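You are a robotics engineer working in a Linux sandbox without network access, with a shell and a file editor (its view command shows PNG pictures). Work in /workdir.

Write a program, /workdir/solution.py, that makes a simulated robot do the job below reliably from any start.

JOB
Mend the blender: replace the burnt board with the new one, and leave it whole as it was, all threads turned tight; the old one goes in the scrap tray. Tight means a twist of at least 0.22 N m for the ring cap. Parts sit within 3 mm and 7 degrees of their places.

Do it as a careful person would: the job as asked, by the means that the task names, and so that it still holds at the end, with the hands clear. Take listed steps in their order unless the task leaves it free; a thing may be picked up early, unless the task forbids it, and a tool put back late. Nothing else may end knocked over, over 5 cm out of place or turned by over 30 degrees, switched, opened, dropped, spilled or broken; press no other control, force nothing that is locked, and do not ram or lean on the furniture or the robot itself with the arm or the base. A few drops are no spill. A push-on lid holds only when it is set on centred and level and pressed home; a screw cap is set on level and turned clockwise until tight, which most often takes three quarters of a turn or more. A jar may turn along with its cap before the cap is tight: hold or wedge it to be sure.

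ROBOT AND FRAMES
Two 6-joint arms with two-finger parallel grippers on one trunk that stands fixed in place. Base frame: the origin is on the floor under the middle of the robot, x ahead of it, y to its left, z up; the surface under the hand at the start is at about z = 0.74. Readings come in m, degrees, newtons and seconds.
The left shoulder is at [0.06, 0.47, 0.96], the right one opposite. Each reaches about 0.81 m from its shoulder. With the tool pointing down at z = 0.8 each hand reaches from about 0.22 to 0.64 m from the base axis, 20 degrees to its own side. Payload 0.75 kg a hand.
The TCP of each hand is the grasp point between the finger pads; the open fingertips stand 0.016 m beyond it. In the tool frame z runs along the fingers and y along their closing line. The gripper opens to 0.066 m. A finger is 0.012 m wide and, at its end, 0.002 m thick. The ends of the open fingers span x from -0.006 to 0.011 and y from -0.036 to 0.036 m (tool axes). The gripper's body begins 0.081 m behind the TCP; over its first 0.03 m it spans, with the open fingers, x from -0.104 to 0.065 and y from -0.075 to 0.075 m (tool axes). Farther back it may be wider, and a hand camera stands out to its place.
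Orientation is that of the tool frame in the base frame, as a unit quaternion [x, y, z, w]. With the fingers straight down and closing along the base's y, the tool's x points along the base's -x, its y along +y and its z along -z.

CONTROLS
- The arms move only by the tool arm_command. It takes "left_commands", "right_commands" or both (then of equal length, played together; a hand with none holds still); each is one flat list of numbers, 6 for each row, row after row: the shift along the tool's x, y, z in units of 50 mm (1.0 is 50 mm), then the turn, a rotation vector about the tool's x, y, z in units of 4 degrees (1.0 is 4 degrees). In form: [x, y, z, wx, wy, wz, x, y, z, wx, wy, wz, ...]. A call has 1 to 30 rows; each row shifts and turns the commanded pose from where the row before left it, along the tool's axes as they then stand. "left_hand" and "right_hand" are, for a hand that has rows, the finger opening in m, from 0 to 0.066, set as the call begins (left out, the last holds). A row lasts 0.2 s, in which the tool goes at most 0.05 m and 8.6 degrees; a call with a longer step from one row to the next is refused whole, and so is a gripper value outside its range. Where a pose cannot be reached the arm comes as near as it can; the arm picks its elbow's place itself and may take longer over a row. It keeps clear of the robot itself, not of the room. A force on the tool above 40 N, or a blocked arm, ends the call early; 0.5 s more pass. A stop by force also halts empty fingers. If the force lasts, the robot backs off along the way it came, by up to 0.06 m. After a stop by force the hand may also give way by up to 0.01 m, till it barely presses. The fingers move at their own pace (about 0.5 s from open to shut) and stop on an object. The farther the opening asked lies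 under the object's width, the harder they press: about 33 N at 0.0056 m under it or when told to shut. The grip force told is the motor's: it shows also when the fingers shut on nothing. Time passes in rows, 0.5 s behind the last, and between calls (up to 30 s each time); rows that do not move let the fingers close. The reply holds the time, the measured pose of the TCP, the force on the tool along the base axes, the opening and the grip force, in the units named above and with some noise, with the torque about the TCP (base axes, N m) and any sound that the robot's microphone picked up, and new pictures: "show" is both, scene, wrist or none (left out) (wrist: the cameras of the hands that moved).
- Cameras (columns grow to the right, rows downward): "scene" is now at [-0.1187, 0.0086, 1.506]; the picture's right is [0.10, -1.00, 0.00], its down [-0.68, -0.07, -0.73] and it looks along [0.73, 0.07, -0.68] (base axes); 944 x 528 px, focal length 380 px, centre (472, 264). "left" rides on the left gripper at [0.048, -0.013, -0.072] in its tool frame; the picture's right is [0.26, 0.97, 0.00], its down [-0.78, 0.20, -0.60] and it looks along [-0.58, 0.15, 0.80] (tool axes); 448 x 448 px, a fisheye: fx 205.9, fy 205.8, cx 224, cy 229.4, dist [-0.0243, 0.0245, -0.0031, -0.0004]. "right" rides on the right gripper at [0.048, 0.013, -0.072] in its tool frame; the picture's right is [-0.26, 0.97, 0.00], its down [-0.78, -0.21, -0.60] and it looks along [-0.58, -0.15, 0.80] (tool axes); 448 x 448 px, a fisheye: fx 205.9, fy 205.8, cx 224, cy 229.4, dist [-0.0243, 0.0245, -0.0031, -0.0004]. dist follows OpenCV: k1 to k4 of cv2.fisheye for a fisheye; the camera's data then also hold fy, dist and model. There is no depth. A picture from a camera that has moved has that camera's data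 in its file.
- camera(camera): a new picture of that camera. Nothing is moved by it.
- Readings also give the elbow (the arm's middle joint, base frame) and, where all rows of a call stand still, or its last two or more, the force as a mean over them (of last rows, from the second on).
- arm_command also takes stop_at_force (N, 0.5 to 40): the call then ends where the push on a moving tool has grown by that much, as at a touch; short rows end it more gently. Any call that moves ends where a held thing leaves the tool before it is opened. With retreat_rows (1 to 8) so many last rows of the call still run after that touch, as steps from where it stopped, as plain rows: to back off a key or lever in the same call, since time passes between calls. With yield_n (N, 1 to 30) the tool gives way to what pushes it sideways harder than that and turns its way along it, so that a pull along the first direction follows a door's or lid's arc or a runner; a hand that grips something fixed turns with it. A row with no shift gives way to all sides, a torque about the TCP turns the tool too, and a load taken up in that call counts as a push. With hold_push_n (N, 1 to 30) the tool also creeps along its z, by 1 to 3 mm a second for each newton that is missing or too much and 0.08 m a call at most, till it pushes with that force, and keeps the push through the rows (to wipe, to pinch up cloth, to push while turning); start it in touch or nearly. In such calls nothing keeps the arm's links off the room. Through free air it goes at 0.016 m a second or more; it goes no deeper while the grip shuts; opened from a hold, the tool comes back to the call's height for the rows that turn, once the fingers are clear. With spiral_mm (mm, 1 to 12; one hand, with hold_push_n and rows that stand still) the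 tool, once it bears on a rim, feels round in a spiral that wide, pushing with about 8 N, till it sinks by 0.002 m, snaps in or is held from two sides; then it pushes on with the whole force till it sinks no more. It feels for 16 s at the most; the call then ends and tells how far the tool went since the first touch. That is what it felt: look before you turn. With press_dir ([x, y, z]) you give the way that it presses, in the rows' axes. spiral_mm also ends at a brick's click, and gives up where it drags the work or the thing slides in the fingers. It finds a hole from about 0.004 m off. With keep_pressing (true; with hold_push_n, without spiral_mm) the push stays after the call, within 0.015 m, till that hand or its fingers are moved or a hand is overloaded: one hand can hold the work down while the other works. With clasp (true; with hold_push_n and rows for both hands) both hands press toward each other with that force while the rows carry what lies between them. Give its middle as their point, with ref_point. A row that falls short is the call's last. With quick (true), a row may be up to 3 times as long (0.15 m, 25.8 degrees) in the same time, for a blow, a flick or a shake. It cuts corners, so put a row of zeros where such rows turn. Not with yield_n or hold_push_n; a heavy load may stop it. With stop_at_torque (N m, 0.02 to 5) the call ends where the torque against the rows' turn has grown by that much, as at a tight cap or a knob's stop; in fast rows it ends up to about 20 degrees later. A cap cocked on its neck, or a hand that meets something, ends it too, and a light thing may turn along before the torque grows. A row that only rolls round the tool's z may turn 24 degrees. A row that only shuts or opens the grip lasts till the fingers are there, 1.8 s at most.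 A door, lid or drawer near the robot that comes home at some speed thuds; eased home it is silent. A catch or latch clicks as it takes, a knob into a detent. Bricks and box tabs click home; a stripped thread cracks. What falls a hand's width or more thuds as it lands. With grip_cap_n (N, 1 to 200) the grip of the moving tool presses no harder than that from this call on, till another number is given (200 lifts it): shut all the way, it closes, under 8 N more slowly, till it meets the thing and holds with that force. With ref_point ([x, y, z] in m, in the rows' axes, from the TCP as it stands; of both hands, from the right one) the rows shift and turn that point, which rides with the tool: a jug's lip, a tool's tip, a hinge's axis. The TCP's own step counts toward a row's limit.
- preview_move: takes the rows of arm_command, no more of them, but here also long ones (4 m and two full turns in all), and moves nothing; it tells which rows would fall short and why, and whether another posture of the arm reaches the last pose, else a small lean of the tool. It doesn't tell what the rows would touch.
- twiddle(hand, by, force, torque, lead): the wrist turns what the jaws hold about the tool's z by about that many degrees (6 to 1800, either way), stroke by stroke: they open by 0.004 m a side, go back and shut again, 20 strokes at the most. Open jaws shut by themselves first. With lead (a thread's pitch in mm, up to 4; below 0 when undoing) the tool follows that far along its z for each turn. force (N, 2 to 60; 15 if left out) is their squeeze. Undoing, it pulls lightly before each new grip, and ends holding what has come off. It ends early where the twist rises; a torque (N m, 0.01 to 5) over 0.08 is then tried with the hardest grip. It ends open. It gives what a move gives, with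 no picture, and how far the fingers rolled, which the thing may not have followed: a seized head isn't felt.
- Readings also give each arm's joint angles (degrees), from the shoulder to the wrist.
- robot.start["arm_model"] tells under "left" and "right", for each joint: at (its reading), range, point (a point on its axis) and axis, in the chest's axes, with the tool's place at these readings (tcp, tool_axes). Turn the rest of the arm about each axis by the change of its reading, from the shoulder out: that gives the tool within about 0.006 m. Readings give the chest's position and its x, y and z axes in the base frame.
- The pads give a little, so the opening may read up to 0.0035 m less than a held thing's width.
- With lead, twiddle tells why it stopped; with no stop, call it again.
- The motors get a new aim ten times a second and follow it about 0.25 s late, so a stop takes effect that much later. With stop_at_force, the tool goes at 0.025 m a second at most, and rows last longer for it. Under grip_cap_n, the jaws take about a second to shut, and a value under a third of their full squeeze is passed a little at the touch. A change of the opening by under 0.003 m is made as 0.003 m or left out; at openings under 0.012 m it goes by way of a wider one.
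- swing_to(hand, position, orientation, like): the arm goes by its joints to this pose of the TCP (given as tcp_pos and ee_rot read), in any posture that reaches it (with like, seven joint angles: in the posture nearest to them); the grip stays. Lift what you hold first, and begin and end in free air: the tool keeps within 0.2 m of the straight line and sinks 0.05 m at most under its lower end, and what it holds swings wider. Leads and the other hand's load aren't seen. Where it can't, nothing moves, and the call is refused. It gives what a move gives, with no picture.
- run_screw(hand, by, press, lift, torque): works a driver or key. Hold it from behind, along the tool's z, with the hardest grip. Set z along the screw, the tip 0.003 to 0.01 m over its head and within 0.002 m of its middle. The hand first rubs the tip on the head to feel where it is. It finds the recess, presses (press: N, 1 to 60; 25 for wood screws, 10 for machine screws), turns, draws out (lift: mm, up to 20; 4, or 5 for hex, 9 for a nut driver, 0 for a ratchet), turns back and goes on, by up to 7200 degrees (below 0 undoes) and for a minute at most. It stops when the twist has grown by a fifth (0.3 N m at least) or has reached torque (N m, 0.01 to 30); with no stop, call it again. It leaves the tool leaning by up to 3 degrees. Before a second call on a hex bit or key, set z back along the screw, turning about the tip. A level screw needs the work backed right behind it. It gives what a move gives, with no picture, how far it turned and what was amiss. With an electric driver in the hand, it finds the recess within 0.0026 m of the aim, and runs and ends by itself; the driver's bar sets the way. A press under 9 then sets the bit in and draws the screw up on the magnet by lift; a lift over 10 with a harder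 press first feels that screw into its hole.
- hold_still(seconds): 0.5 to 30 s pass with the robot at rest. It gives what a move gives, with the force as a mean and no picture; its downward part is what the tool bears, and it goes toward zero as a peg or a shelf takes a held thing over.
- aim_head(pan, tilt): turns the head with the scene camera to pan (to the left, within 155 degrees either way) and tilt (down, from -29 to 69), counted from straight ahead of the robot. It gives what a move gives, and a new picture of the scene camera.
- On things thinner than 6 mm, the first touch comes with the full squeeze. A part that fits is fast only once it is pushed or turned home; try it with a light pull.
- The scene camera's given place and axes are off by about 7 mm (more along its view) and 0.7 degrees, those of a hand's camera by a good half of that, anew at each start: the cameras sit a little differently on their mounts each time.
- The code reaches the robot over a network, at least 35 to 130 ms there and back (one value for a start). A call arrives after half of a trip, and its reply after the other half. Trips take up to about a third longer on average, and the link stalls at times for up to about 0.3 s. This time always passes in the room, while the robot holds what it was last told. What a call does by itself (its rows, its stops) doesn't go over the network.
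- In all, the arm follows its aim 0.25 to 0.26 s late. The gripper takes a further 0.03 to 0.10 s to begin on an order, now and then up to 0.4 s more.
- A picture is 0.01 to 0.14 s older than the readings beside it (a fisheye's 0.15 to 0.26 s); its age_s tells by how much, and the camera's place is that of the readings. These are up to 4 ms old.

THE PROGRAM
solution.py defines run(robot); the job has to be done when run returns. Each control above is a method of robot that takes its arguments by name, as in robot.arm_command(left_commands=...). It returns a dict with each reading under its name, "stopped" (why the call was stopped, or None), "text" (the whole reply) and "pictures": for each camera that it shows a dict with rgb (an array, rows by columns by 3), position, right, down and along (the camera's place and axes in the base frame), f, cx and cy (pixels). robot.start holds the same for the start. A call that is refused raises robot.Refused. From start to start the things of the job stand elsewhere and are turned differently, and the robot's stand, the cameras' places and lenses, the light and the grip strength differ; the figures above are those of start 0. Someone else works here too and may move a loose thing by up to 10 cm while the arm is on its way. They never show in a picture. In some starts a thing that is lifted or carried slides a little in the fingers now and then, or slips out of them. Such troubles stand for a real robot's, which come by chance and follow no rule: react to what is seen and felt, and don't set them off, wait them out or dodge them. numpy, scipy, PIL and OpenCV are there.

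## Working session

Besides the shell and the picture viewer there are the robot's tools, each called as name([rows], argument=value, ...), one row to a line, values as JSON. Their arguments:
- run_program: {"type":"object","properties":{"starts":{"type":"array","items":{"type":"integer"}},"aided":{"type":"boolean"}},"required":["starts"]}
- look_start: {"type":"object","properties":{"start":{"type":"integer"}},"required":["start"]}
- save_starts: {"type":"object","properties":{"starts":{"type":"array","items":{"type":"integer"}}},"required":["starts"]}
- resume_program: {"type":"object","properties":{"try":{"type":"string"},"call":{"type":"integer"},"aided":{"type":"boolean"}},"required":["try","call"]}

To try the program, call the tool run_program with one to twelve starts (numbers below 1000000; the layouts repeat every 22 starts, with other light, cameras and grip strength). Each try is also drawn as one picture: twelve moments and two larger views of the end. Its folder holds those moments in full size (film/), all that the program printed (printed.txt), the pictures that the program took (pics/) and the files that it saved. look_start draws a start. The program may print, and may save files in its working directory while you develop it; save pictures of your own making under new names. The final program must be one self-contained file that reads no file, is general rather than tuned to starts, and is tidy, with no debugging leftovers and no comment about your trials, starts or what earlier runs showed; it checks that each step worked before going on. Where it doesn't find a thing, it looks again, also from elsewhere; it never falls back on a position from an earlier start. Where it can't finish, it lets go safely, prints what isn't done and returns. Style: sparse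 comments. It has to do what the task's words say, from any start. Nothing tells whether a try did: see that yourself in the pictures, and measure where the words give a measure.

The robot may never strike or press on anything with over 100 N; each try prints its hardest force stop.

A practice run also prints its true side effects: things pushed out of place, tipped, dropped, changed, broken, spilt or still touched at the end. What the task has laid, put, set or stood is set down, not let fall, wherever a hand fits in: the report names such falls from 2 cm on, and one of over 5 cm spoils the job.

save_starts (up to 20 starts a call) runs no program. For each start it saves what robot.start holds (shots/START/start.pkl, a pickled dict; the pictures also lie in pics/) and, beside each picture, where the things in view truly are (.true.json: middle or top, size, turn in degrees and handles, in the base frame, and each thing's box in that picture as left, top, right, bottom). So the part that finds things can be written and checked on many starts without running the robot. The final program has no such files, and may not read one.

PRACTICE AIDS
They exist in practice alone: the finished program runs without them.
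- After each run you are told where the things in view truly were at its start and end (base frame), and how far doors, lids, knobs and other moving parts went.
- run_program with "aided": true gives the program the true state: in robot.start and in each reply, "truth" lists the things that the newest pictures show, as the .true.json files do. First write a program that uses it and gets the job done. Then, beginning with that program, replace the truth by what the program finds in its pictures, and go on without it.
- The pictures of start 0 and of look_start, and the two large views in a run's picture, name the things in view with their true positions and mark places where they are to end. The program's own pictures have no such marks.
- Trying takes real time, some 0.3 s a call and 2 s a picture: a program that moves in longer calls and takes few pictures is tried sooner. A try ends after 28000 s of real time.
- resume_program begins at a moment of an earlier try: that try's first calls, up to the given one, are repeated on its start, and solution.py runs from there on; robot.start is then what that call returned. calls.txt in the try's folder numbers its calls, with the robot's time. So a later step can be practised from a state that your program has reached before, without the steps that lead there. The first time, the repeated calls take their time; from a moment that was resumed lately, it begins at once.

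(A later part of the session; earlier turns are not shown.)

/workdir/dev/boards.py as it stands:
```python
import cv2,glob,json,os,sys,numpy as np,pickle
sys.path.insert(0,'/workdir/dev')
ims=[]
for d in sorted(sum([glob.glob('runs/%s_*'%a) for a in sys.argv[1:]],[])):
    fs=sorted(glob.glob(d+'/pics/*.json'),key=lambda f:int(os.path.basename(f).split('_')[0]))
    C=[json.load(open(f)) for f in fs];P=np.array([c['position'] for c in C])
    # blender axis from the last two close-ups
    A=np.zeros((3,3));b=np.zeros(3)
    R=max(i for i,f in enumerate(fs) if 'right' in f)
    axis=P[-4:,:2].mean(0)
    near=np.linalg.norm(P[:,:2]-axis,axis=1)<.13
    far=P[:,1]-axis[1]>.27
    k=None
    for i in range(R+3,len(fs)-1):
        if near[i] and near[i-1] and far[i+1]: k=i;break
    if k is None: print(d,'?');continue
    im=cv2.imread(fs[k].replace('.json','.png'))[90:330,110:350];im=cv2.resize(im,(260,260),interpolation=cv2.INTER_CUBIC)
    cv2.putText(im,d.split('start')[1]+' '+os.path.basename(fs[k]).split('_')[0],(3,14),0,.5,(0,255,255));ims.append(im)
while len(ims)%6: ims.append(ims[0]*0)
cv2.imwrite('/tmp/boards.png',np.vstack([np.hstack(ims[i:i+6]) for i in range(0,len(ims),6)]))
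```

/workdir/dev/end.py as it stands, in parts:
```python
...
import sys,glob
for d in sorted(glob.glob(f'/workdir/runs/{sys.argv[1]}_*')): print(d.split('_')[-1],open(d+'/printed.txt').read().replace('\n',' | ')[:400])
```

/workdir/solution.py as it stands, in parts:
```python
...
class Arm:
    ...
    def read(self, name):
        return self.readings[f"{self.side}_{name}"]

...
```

View /tmp/boards.png

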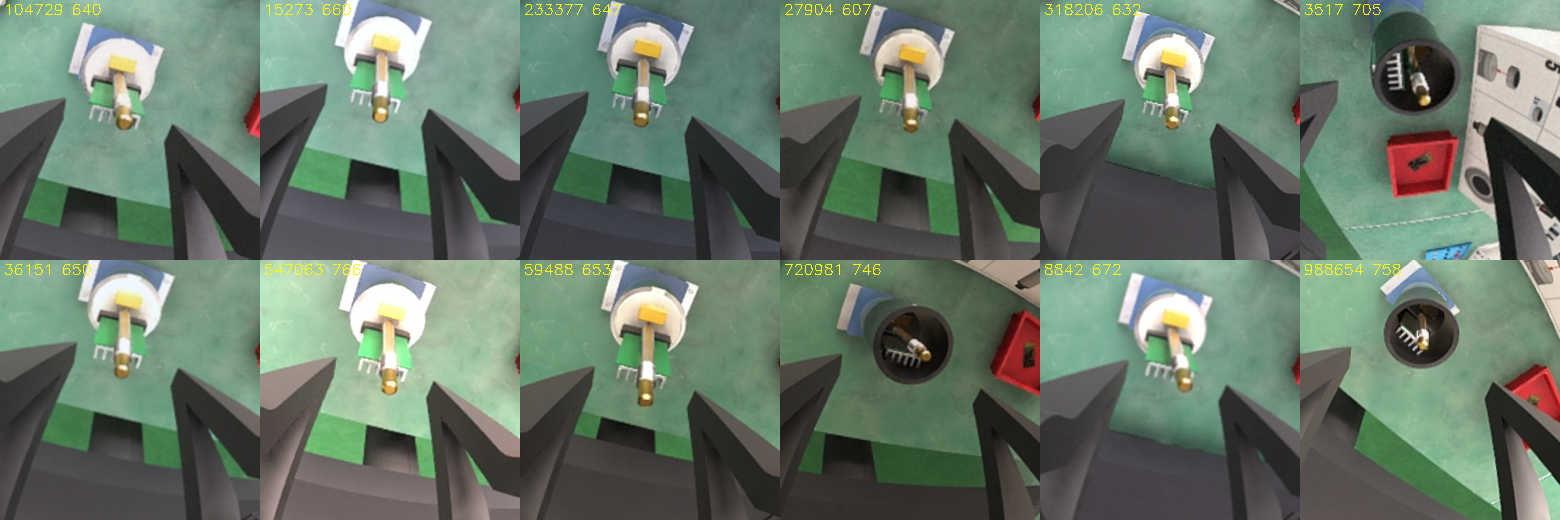

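run_program(starts=[361,362,363,364,365,366,367,368,369,370,371,372])

```text
start 361: the program ran to its end; ended at 1994 s after 1023 calls; force stops 0; side effects: none; picture: runs/099_start361/film.png
truly, at the start (base frame, m): new board middle [0.51, 0.174, 0.744], turned -121.0 degrees; handle shell middle [0.47, 0.07, 0.903], turned -90.0 degrees; ring cap middle [0.47, 0.07, 0.947], turned -90.0 degrees; top knob middle [0.47, 0.07, 0.96], turned -90.0 degrees; scrap tray top [0.51, -0.23, 0.744], turned -90.0 degrees; blender body middle [0.47, 0.07, 0.854], turned -90.0 degrees; board block middle [0.53, 0.27, 0.748], turned -90.0 degrees; scrap tray middle [0.51, -0.23, 0.757], turned -90.0 degrees
truly, at the end (base frame, m): handle shell middle [0.47, 0.07, 0.903], turned -94.0 degrees; ring cap middle [0.47, 0.07, 0.947], turned 43.0 degrees; top knob middle [0.47, 0.07, 0.96], turned -90.0 degrees; burnt board middle [0.512, -0.229, 0.749], turned 118.0 degrees; scrap tray top [0.51, -0.23, 0.744], turned -90.0 degrees

start 362: the program ran to its end; ended at 2063 s after 1044 calls; force stops 0; side effects: none; picture: runs/099_start362/film.png
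truly, at the start (base frame, m): new board middle [0.354, 0.262, 0.744], turned -95.0 degrees; handle shell middle [0.47, 0.17, 0.903], turned -90.0 degrees; ring cap middle [0.47, 0.17, 0.947], turned -90.0 degrees; top knob middle [0.47, 0.17, 0.96], turned -90.0 degrees; scrap tray top [0.51, -0.13, 0.744], turned -90.0 degrees; blender body middle [0.47, 0.17, 0.854], turned -90.0 degrees; board block middle [0.53, 0.37, 0.748], turned -90.0 degrees
truly, at the end (base frame, m): handle shell middle [0.47, 0.169, 0.903], turned -93.0 degrees; ring cap middle [0.47, 0.17, 0.947], turned 6.0 degrees; top knob middle [0.47, 0.17, 0.96], turned -90.0 degrees; burnt board middle [0.512, -0.133, 0.749], turned 174.0 degrees; scrap tray top [0.511, -0.13, 0.744], turned -90.0 degrees; board block middle [0.529, 0.37, 0.748], turned -90.0 degrees

start 363: the program ran to its end; ended at 1958 s after 1017 calls; force stops 0; side effects: none; picture: runs/099_start363/film.png
truly, at the start (base frame, m): new board middle [0.391, 0.204, 0.744], turned 148.0 degrees; handle shell middle [0.47, 0.17, 0.903], turned -90.0 degrees; ring cap middle [0.47, 0.17, 0.947], turned -90.0 degrees; top knob middle [0.47, 0.17, 0.96], turned -90.0 degrees; scrap tray top [0.51, -0.13, 0.744], turned -90.0 degrees; blender body middle [0.47, 0.17, 0.854], turned -90.0 degrees; board block middle [0.53, 0.37, 0.748], turned -90.0 degrees
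truly, at the end (base frame, m): handle shell middle [0.47, 0.169, 0.903], turned -92.0 degrees; ring cap middle [0.47, 0.17, 0.947], turned 56.0 degrees; top knob middle [0.47, 0.17, 0.96], turned -90.0 degrees; burnt board middle [0.512, -0.132, 0.749], turned 172.0 degrees; scrap tray top [0.51, -0.13, 0.744], turned -90.0 degrees; board block middle [0.53, 0.37, 0.748], turned -91.0 degrees

start 364: the program ran to its end; ended at 1867 s after 974 calls; force stops 0; side effects: none; picture: runs/099_start364/film.png
truly, at the start (base frame, m): new board middle [0.395, 0.411, 0.744], turned 113.0 degrees; handle shell middle [0.42, 0.22, 0.903], turned -90.0 degrees; ring cap middle [0.42, 0.22, 0.947], turned -90.0 degrees; top knob middle [0.42, 0.22, 0.96], turned -90.0 degrees; scrap tray top [0.46, -0.08, 0.744], turned -90.0 degrees; blender body middle [0.42, 0.22, 0.854], turned -90.0 degrees
truly, at the end (base frame, m): handle shell middle [0.42, 0.219, 0.903], turned -90.0 degrees; ring cap middle [0.42, 0.22, 0.947], turned 71.0 degrees; top knob middle [0.42, 0.22, 0.96], turned -90.0 degrees; burnt board middle [0.461, -0.083, 0.749], turned 167.0 degrees; scrap tray top [0.46, -0.08, 0.744], turned -90.0 degrees; board block middle [0.479, 0.42, 0.748], turned -91.0 degrees; blender body middle [0.42, 0.22, 0.854], turned -90.0 degrees

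start 365: the program ran to its end; ended at 1971 s after 1014 calls; force stops 0; side effects: none; picture: runs/099_start365/film.png
truly, at the start (base frame, m): new board middle [0.515, 0.181, 0.744], turned -76.0 degrees; handle shell middle [0.42, 0.12, 0.903], turned -90.0 degrees; ring cap middle [0.42, 0.12, 0.947], turned -90.0 degrees; top knob middle [0.42, 0.12, 0.96], turned -90.0 degrees; scrap tray top [0.46, -0.18, 0.744], turned -90.0 degrees; blender body middle [0.42, 0.12, 0.854], turned -90.0 degrees; scrap tray middle [0.46, -0.18, 0.757], turned -90.0 degrees; board block middle [0.48, 0.32, 0.748], turned -90.0 degrees
truly, at the end (base frame, m): handle shell middle [0.42, 0.12, 0.903], turned -90.0 degrees; ring cap middle [0.42, 0.12, 0.947], turned 72.0 degrees; top knob middle [0.42, 0.12, 0.96], turned -90.0 degrees; burnt board middle [0.463, -0.178, 0.749], turned 125.0 degrees; scrap tray top [0.46, -0.18, 0.744], turned -90.0 degrees; board block middle [0.48, 0.32, 0.748], turned -91.0 degrees

start 366: the program ran to its end; ended at 2063 s after 1032 calls; force stops 0; side effects: none; picture: runs/099_start366/film.png
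truly, at the start (base frame, m): new board middle [0.604, 0.151, 0.744], turned -30.0 degrees; handle shell middle [0.47, 0.12, 0.903], turned -90.0 degrees; ring cap middle [0.47, 0.12, 0.947], turned -90.0 degrees; top knob middle [0.47, 0.12, 0.96], turned -90.0 degrees; scrap tray top [0.51, -0.18, 0.744], turned -90.0 degrees; blender body middle [0.47, 0.12, 0.854], turned -90.0 degrees; scrap tray middle [0.51, -0.18, 0.757], turned -90.0 degrees; board block middle [0.53, 0.32, 0.748], turned -90.0 degrees
truly, at the end (base frame, m): handle shell middle [0.47, 0.12, 0.903], turned -87.0 degrees; ring cap middle [0.47, 0.12, 0.947], turned 47.0 degrees; top knob middle [0.47, 0.12, 0.96], turned -90.0 degrees; burnt board middle [0.514, -0.178, 0.749], turned 123.0 degrees; scrap tray top [0.51, -0.18, 0.744], turned -90.0 degrees; board block middle [0.531, 0.319, 0.748], turned -92.0 degrees

start 367: the program ran to its end; ended at 1868 s after 967 calls; force stops 0; side effects: none; picture: runs/099_start367/film.png
truly, at the start (base frame, m): new board middle [0.301, 0.239, 0.744], turned -10.0 degrees; handle shell middle [0.42, 0.12, 0.903], turned -90.0 degrees; ring cap middle [0.42, 0.12, 0.947], turned -90.0 degrees; top knob middle [0.42, 0.12, 0.96], turned -90.0 degrees; scrap tray top [0.46, -0.18, 0.744], turned -90.0 degrees; blender body middle [0.42, 0.12, 0.854], turned -90.0 degrees; scrap tray middle [0.46, -0.18, 0.757], turned -90.0 degrees; board block middle [0.48, 0.32, 0.748], turned -90.0 degrees
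truly, at the end (base frame, m): handle shell middle [0.42, 0.12, 0.903], turned -90.0 degrees; ring cap middle [0.42, 0.12, 0.947], turned 29.0 degrees; top knob middle [0.42, 0.12, 0.96], turned -89.0 degrees; burnt board middle [0.465, -0.176, 0.749], turned 125.0 degrees; scrap tray top [0.46, -0.18, 0.744], turned -90.0 degrees; board block middle [0.479, 0.32, 0.748], turned -91.0 degrees

start 368: the program ran to its end; ended at 1945 s after 968 calls; force stops 0; side effects: none; picture: runs/099_start368/film.png
truly, at the start (base frame, m): new board middle [0.612, 0.379, 0.744], turned -126.0 degrees; handle shell middle [0.42, 0.17, 0.903], turned -90.0 degrees; ring cap middle [0.42, 0.17, 0.947], turned -90.0 degrees; top knob middle [0.42, 0.17, 0.96], turned -90.0 degrees; scrap tray top [0.46, -0.13, 0.744], turned -90.0 degrees; blender body middle [0.42, 0.17, 0.854], turned -90.0 degrees; board block middle [0.48, 0.37, 0.748], turned -90.0 degrees
truly, at the end (base frame, m): handle shell middle [0.42, 0.17, 0.903], turned -92.0 degrees; ring cap middle [0.42, 0.17, 0.947], turned 65.0 degrees; top knob middle [0.42, 0.17, 0.96], turned -90.0 degrees; burnt board middle [0.462, -0.13, 0.749], turned 132.0 degrees; scrap tray top [0.46, -0.13, 0.744], turned -90.0 degrees; board block middle [0.482, 0.369, 0.748], turned -92.0 degrees

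start 369: the program ran to its end; ended at 2078 s after 1030 calls; force stops 0; side effects: none; picture: runs/099_start369/film.png
truly, at the start (base frame, m): new board middle [0.364, -0.015, 0.744], turned 169.0 degrees; handle shell middle [0.37, 0.12, 0.903], turned -90.0 degrees; ring cap middle [0.37, 0.12, 0.947], turned -90.0 degrees; top knob middle [0.37, 0.12, 0.96], turned -90.0 degrees; scrap tray top [0.41, -0.18, 0.744], turned -90.0 degrees; blender body middle [0.37, 0.12, 0.854], turned -90.0 degrees; scrap tray middle [0.41, -0.18, 0.757], turned -90.0 degrees; board block middle [0.43, 0.32, 0.748], turned -90.0 degrees
truly, at the end (base frame, m): handle shell middle [0.37, 0.12, 0.903], turned -88.0 degrees; ring cap middle [0.37, 0.12, 0.947], turned 39.0 degrees; top knob middle [0.37, 0.12, 0.96], turned -89.0 degrees; burnt board middle [0.413, -0.178, 0.749], turned 130.0 degrees; scrap tray top [0.41, -0.18, 0.744], turned -90.0 degrees; board block middle [0.426, 0.322, 0.748], turned -92.0 degrees

start 370: the program ran to its end; ended at 1989 s after 1034 calls; force stops 0; side effects: none; picture: runs/099_start370/film.png
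truly, at the start (base frame, m): new board middle [0.576, 0.235, 0.744], turned -101.0 degrees; handle shell middle [0.47, 0.12, 0.903], turned -90.0 degrees; ring cap middle [0.47, 0.12, 0.947], turned -90.0 degrees; top knob middle [0.47, 0.12, 0.96], turned -90.0 degrees; scrap tray top [0.51, -0.18, 0.744], turned -90.0 degrees; blender body middle [0.47, 0.12, 0.854], turned -90.0 degrees; scrap tray middle [0.51, -0.18, 0.757], turned -90.0 degrees
truly, at the end (base frame, m): handle shell middle [0.47, 0.12, 0.903], turned -87.0 degrees; ring cap middle [0.47, 0.12, 0.947], turned 45.0 degrees; top knob middle [0.47, 0.12, 0.96], turned -91.0 degrees; burnt board middle [0.513, -0.178, 0.749], turned 122.0 degrees; scrap tray top [0.511, -0.181, 0.744], turned -90.0 degrees; board block middle [0.527, 0.32, 0.748], turned -92.0 degrees

start 371: the program ran to its end; ended at 1971 s after 1033 calls; force stops 0; side effects: none; picture: runs/099_start371/film.png
truly, at the start (base frame, m): new board middle [0.471, 0.189, 0.744], turned 127.0 degrees; handle shell middle [0.47, 0.07, 0.903], turned -90.0 degrees; ring cap middle [0.47, 0.07, 0.947], turned -90.0 degrees; top knob middle [0.47, 0.07, 0.96], turned -90.0 degrees; scrap tray top [0.51, -0.23, 0.744], turned -90.0 degrees; blender body middle [0.47, 0.07, 0.854], turned -90.0 degrees; board block middle [0.53, 0.27, 0.748], turned -90.0 degrees
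truly, at the end (base frame, m): handle shell middle [0.471, 0.07, 0.903], turned -95.0 degrees; ring cap middle [0.47, 0.07, 0.947], turned 57.0 degrees; top knob middle [0.47, 0.07, 0.96], turned -91.0 degrees; burnt board middle [0.513, -0.229, 0.749], turned 119.0 degrees; scrap tray top [0.51, -0.23, 0.744], turned -90.0 degrees
fit_shell: left arm: stopped in row 9 (left hand): the held thing left the tool; the commanded pose is now the measured one

start 372: the program ran to its end; ended at 2032 s after 1054 calls; force stops 0; side effects: none; picture: runs/099_start372/film.png
truly, at the start (base frame, m): new board middle [0.279, 0.111, 0.744], turned 96.0 degrees; handle shell middle [0.37, 0.02, 0.903], turned -90.0 degrees; ring cap middle [0.37, 0.02, 0.947], turned -90.0 degrees; top knob middle [0.37, 0.02, 0.96], turned -90.0 degrees; scrap tray top [0.41, -0.28, 0.744], turned -90.0 degrees; blender body middle [0.37, 0.02, 0.854], turned -90.0 degrees; board block middle [0.43, 0.22, 0.748], turned -90.0 degrees; scrap tray middle [0.41, -0.28, 0.757], turned -90.0 degrees
truly, at the end (base frame, m): handle shell middle [0.37, 0.02, 0.903], turned -93.0 degrees; ring cap middle [0.37, 0.02, 0.947], turned 79.0 degrees; top knob middle [0.37, 0.02, 0.96], turned -90.0 degrees; burnt board middle [0.412, -0.279, 0.749], turned 119.0 degrees; scrap tray top [0.41, -0.28, 0.744], turned -90.0 degrees; scrap tray middle [0.41, -0.28, 0.757], turned -90.0 degrees
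```

```bash
cd /workdir
python dev/boards.py 099; cmp solution.py dev/solution_v17.py && cmp solution.py runs/099_start372/solution.py && echo same
python - <<'E'
import ast,re,collections
src=open('solution.py').read();t=ast.parse(src)
words=collections.Counter(re.findall(r'[A-Za-z_]\w*',src))
defs=[n.name for n in ast.walk(t) if isinstance(n,(ast.FunctionDef,ast.ClassDef))]
tops=[x.id for n in t.body if isinstance(n,ast.Assign) for g in n.targets for x in ast.walk(g) if isinstance(x,ast.Name)]
imps=[a.asname or a.name for n in t.body if isinstance(n,(ast.Import,ast.ImportFrom)) for a in n.names]
print('unused:',[d for d in defs+tops+imps if words[d]<2])
print([l.strip() for l in src.splitlines() if 'print(' in l])
print([l.strip() for l in src.splitlines() if l.strip().startswith('#')])
E
grep -H . runs/09[5-9]_start*/printed.txt | sed 's#runs/##;s#/printed.txt##' | cut -c1-120
```

```text
same
unused: ['run']
['print(f"{step.__name__}: {trouble}")', 'print("Not done:", ", ".join(step.__name__.replace("_", " ") for step in undone))']
['# Arm kinematics: joint places in the upright zero posture, from the shoulder.', '# Hand geometry in tool axes; a finger has its pad at y = 0.', "# Colour weights. An outline's rows hold a point, its tangent and the colour that rises toward the tangent's left.", '# Outlines of the things. Boards have x toward the contacts and z out of the bare back; the others count from their top.', '# Heights of the tops of the things where they belong.', '# Chrome mirrors the table except where it faces up.', '# At the edge of the search, a bare rim may be found while the face within it was missed.', '# It may also lie the other way round, about its middle or about its contacts.', '# The parts are up, so it lies flat unless it leans on something.',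 "# The robot's own platform overhangs the table: its lower front edge, and its bulk counted from there.", "# Ease the body off the nest's key.", '# It looks the same either way up, but its thread takes only one way.', '# What is lost right over its seat is looked for there first.']
095_start330:stand_board: the new board has turned in the fingers
095_start332:scrap_burnt: the burnt board is not where it was
095_start334:fit_ring: the ring cap is not where it was
095_start335:stand_board: the new board is not where it was
096_start337:scrap_burnt: the right arm cannot reach [ 0.467 -0.181  0.797]
096_start340:scrap_burnt: right arm: stopped in row 6 (right hand): the held thing left the tool; the commanded pose is 
096_start343:scrap_burnt: the burnt board is not where it was
096_start348:remove_knob: left arm: stopped in row 11 (left hand): the held thing left the tool; the commanded pose is n
098_start36151:fit_ring: the ring cap is not where it was
098_start547063:stand_board: left arm: stopped in row 10 (left hand): the held thing left the tool; the commanded pose i
098_start547063:scrap_burnt: right arm: stopped in row 9 (right hand): the held thing left the tool; the commanded pose 
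098_start547063:fit_ring: left arm: stopped in row 11 (left hand): the held thing left the tool; the commanded pose is n
098_start59488:fit_ring: the ring cap is not where it was
098_start720981:fit_shell: the shell is not where it was
098_start988654:fit_knob: the knob is not where it was
099_start371:fit_shell: left arm: stopped in row 9 (left hand): the held thing left the tool; the commanded pose is now 
```

View /tmp/boards.png

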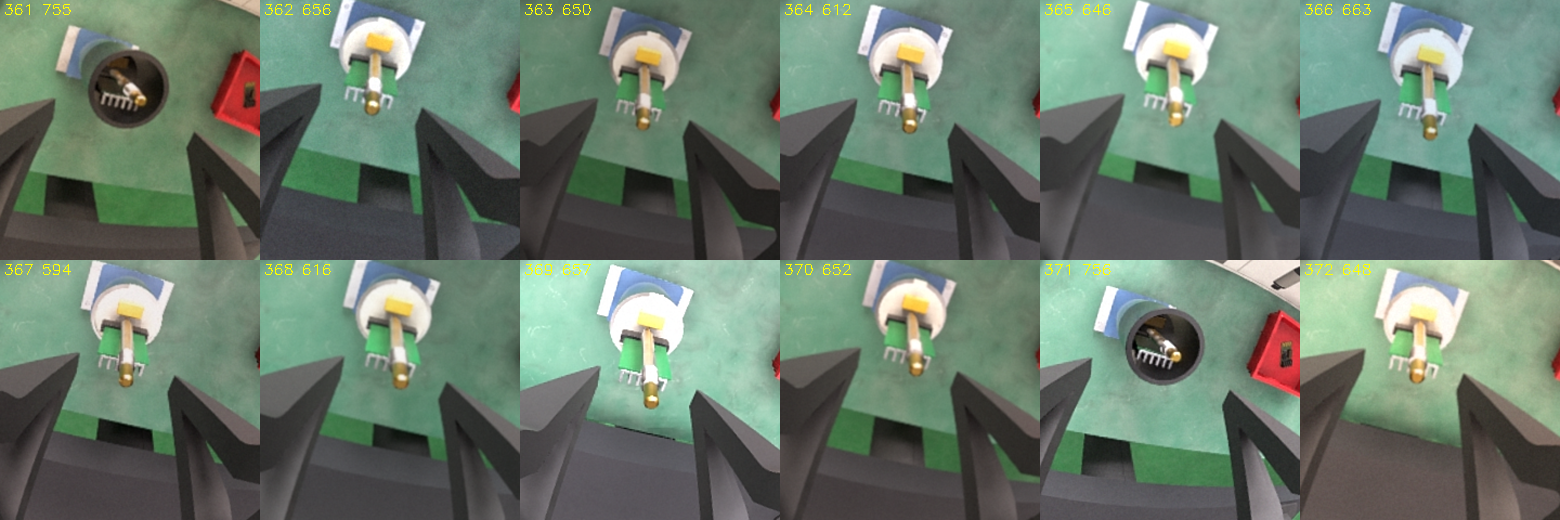

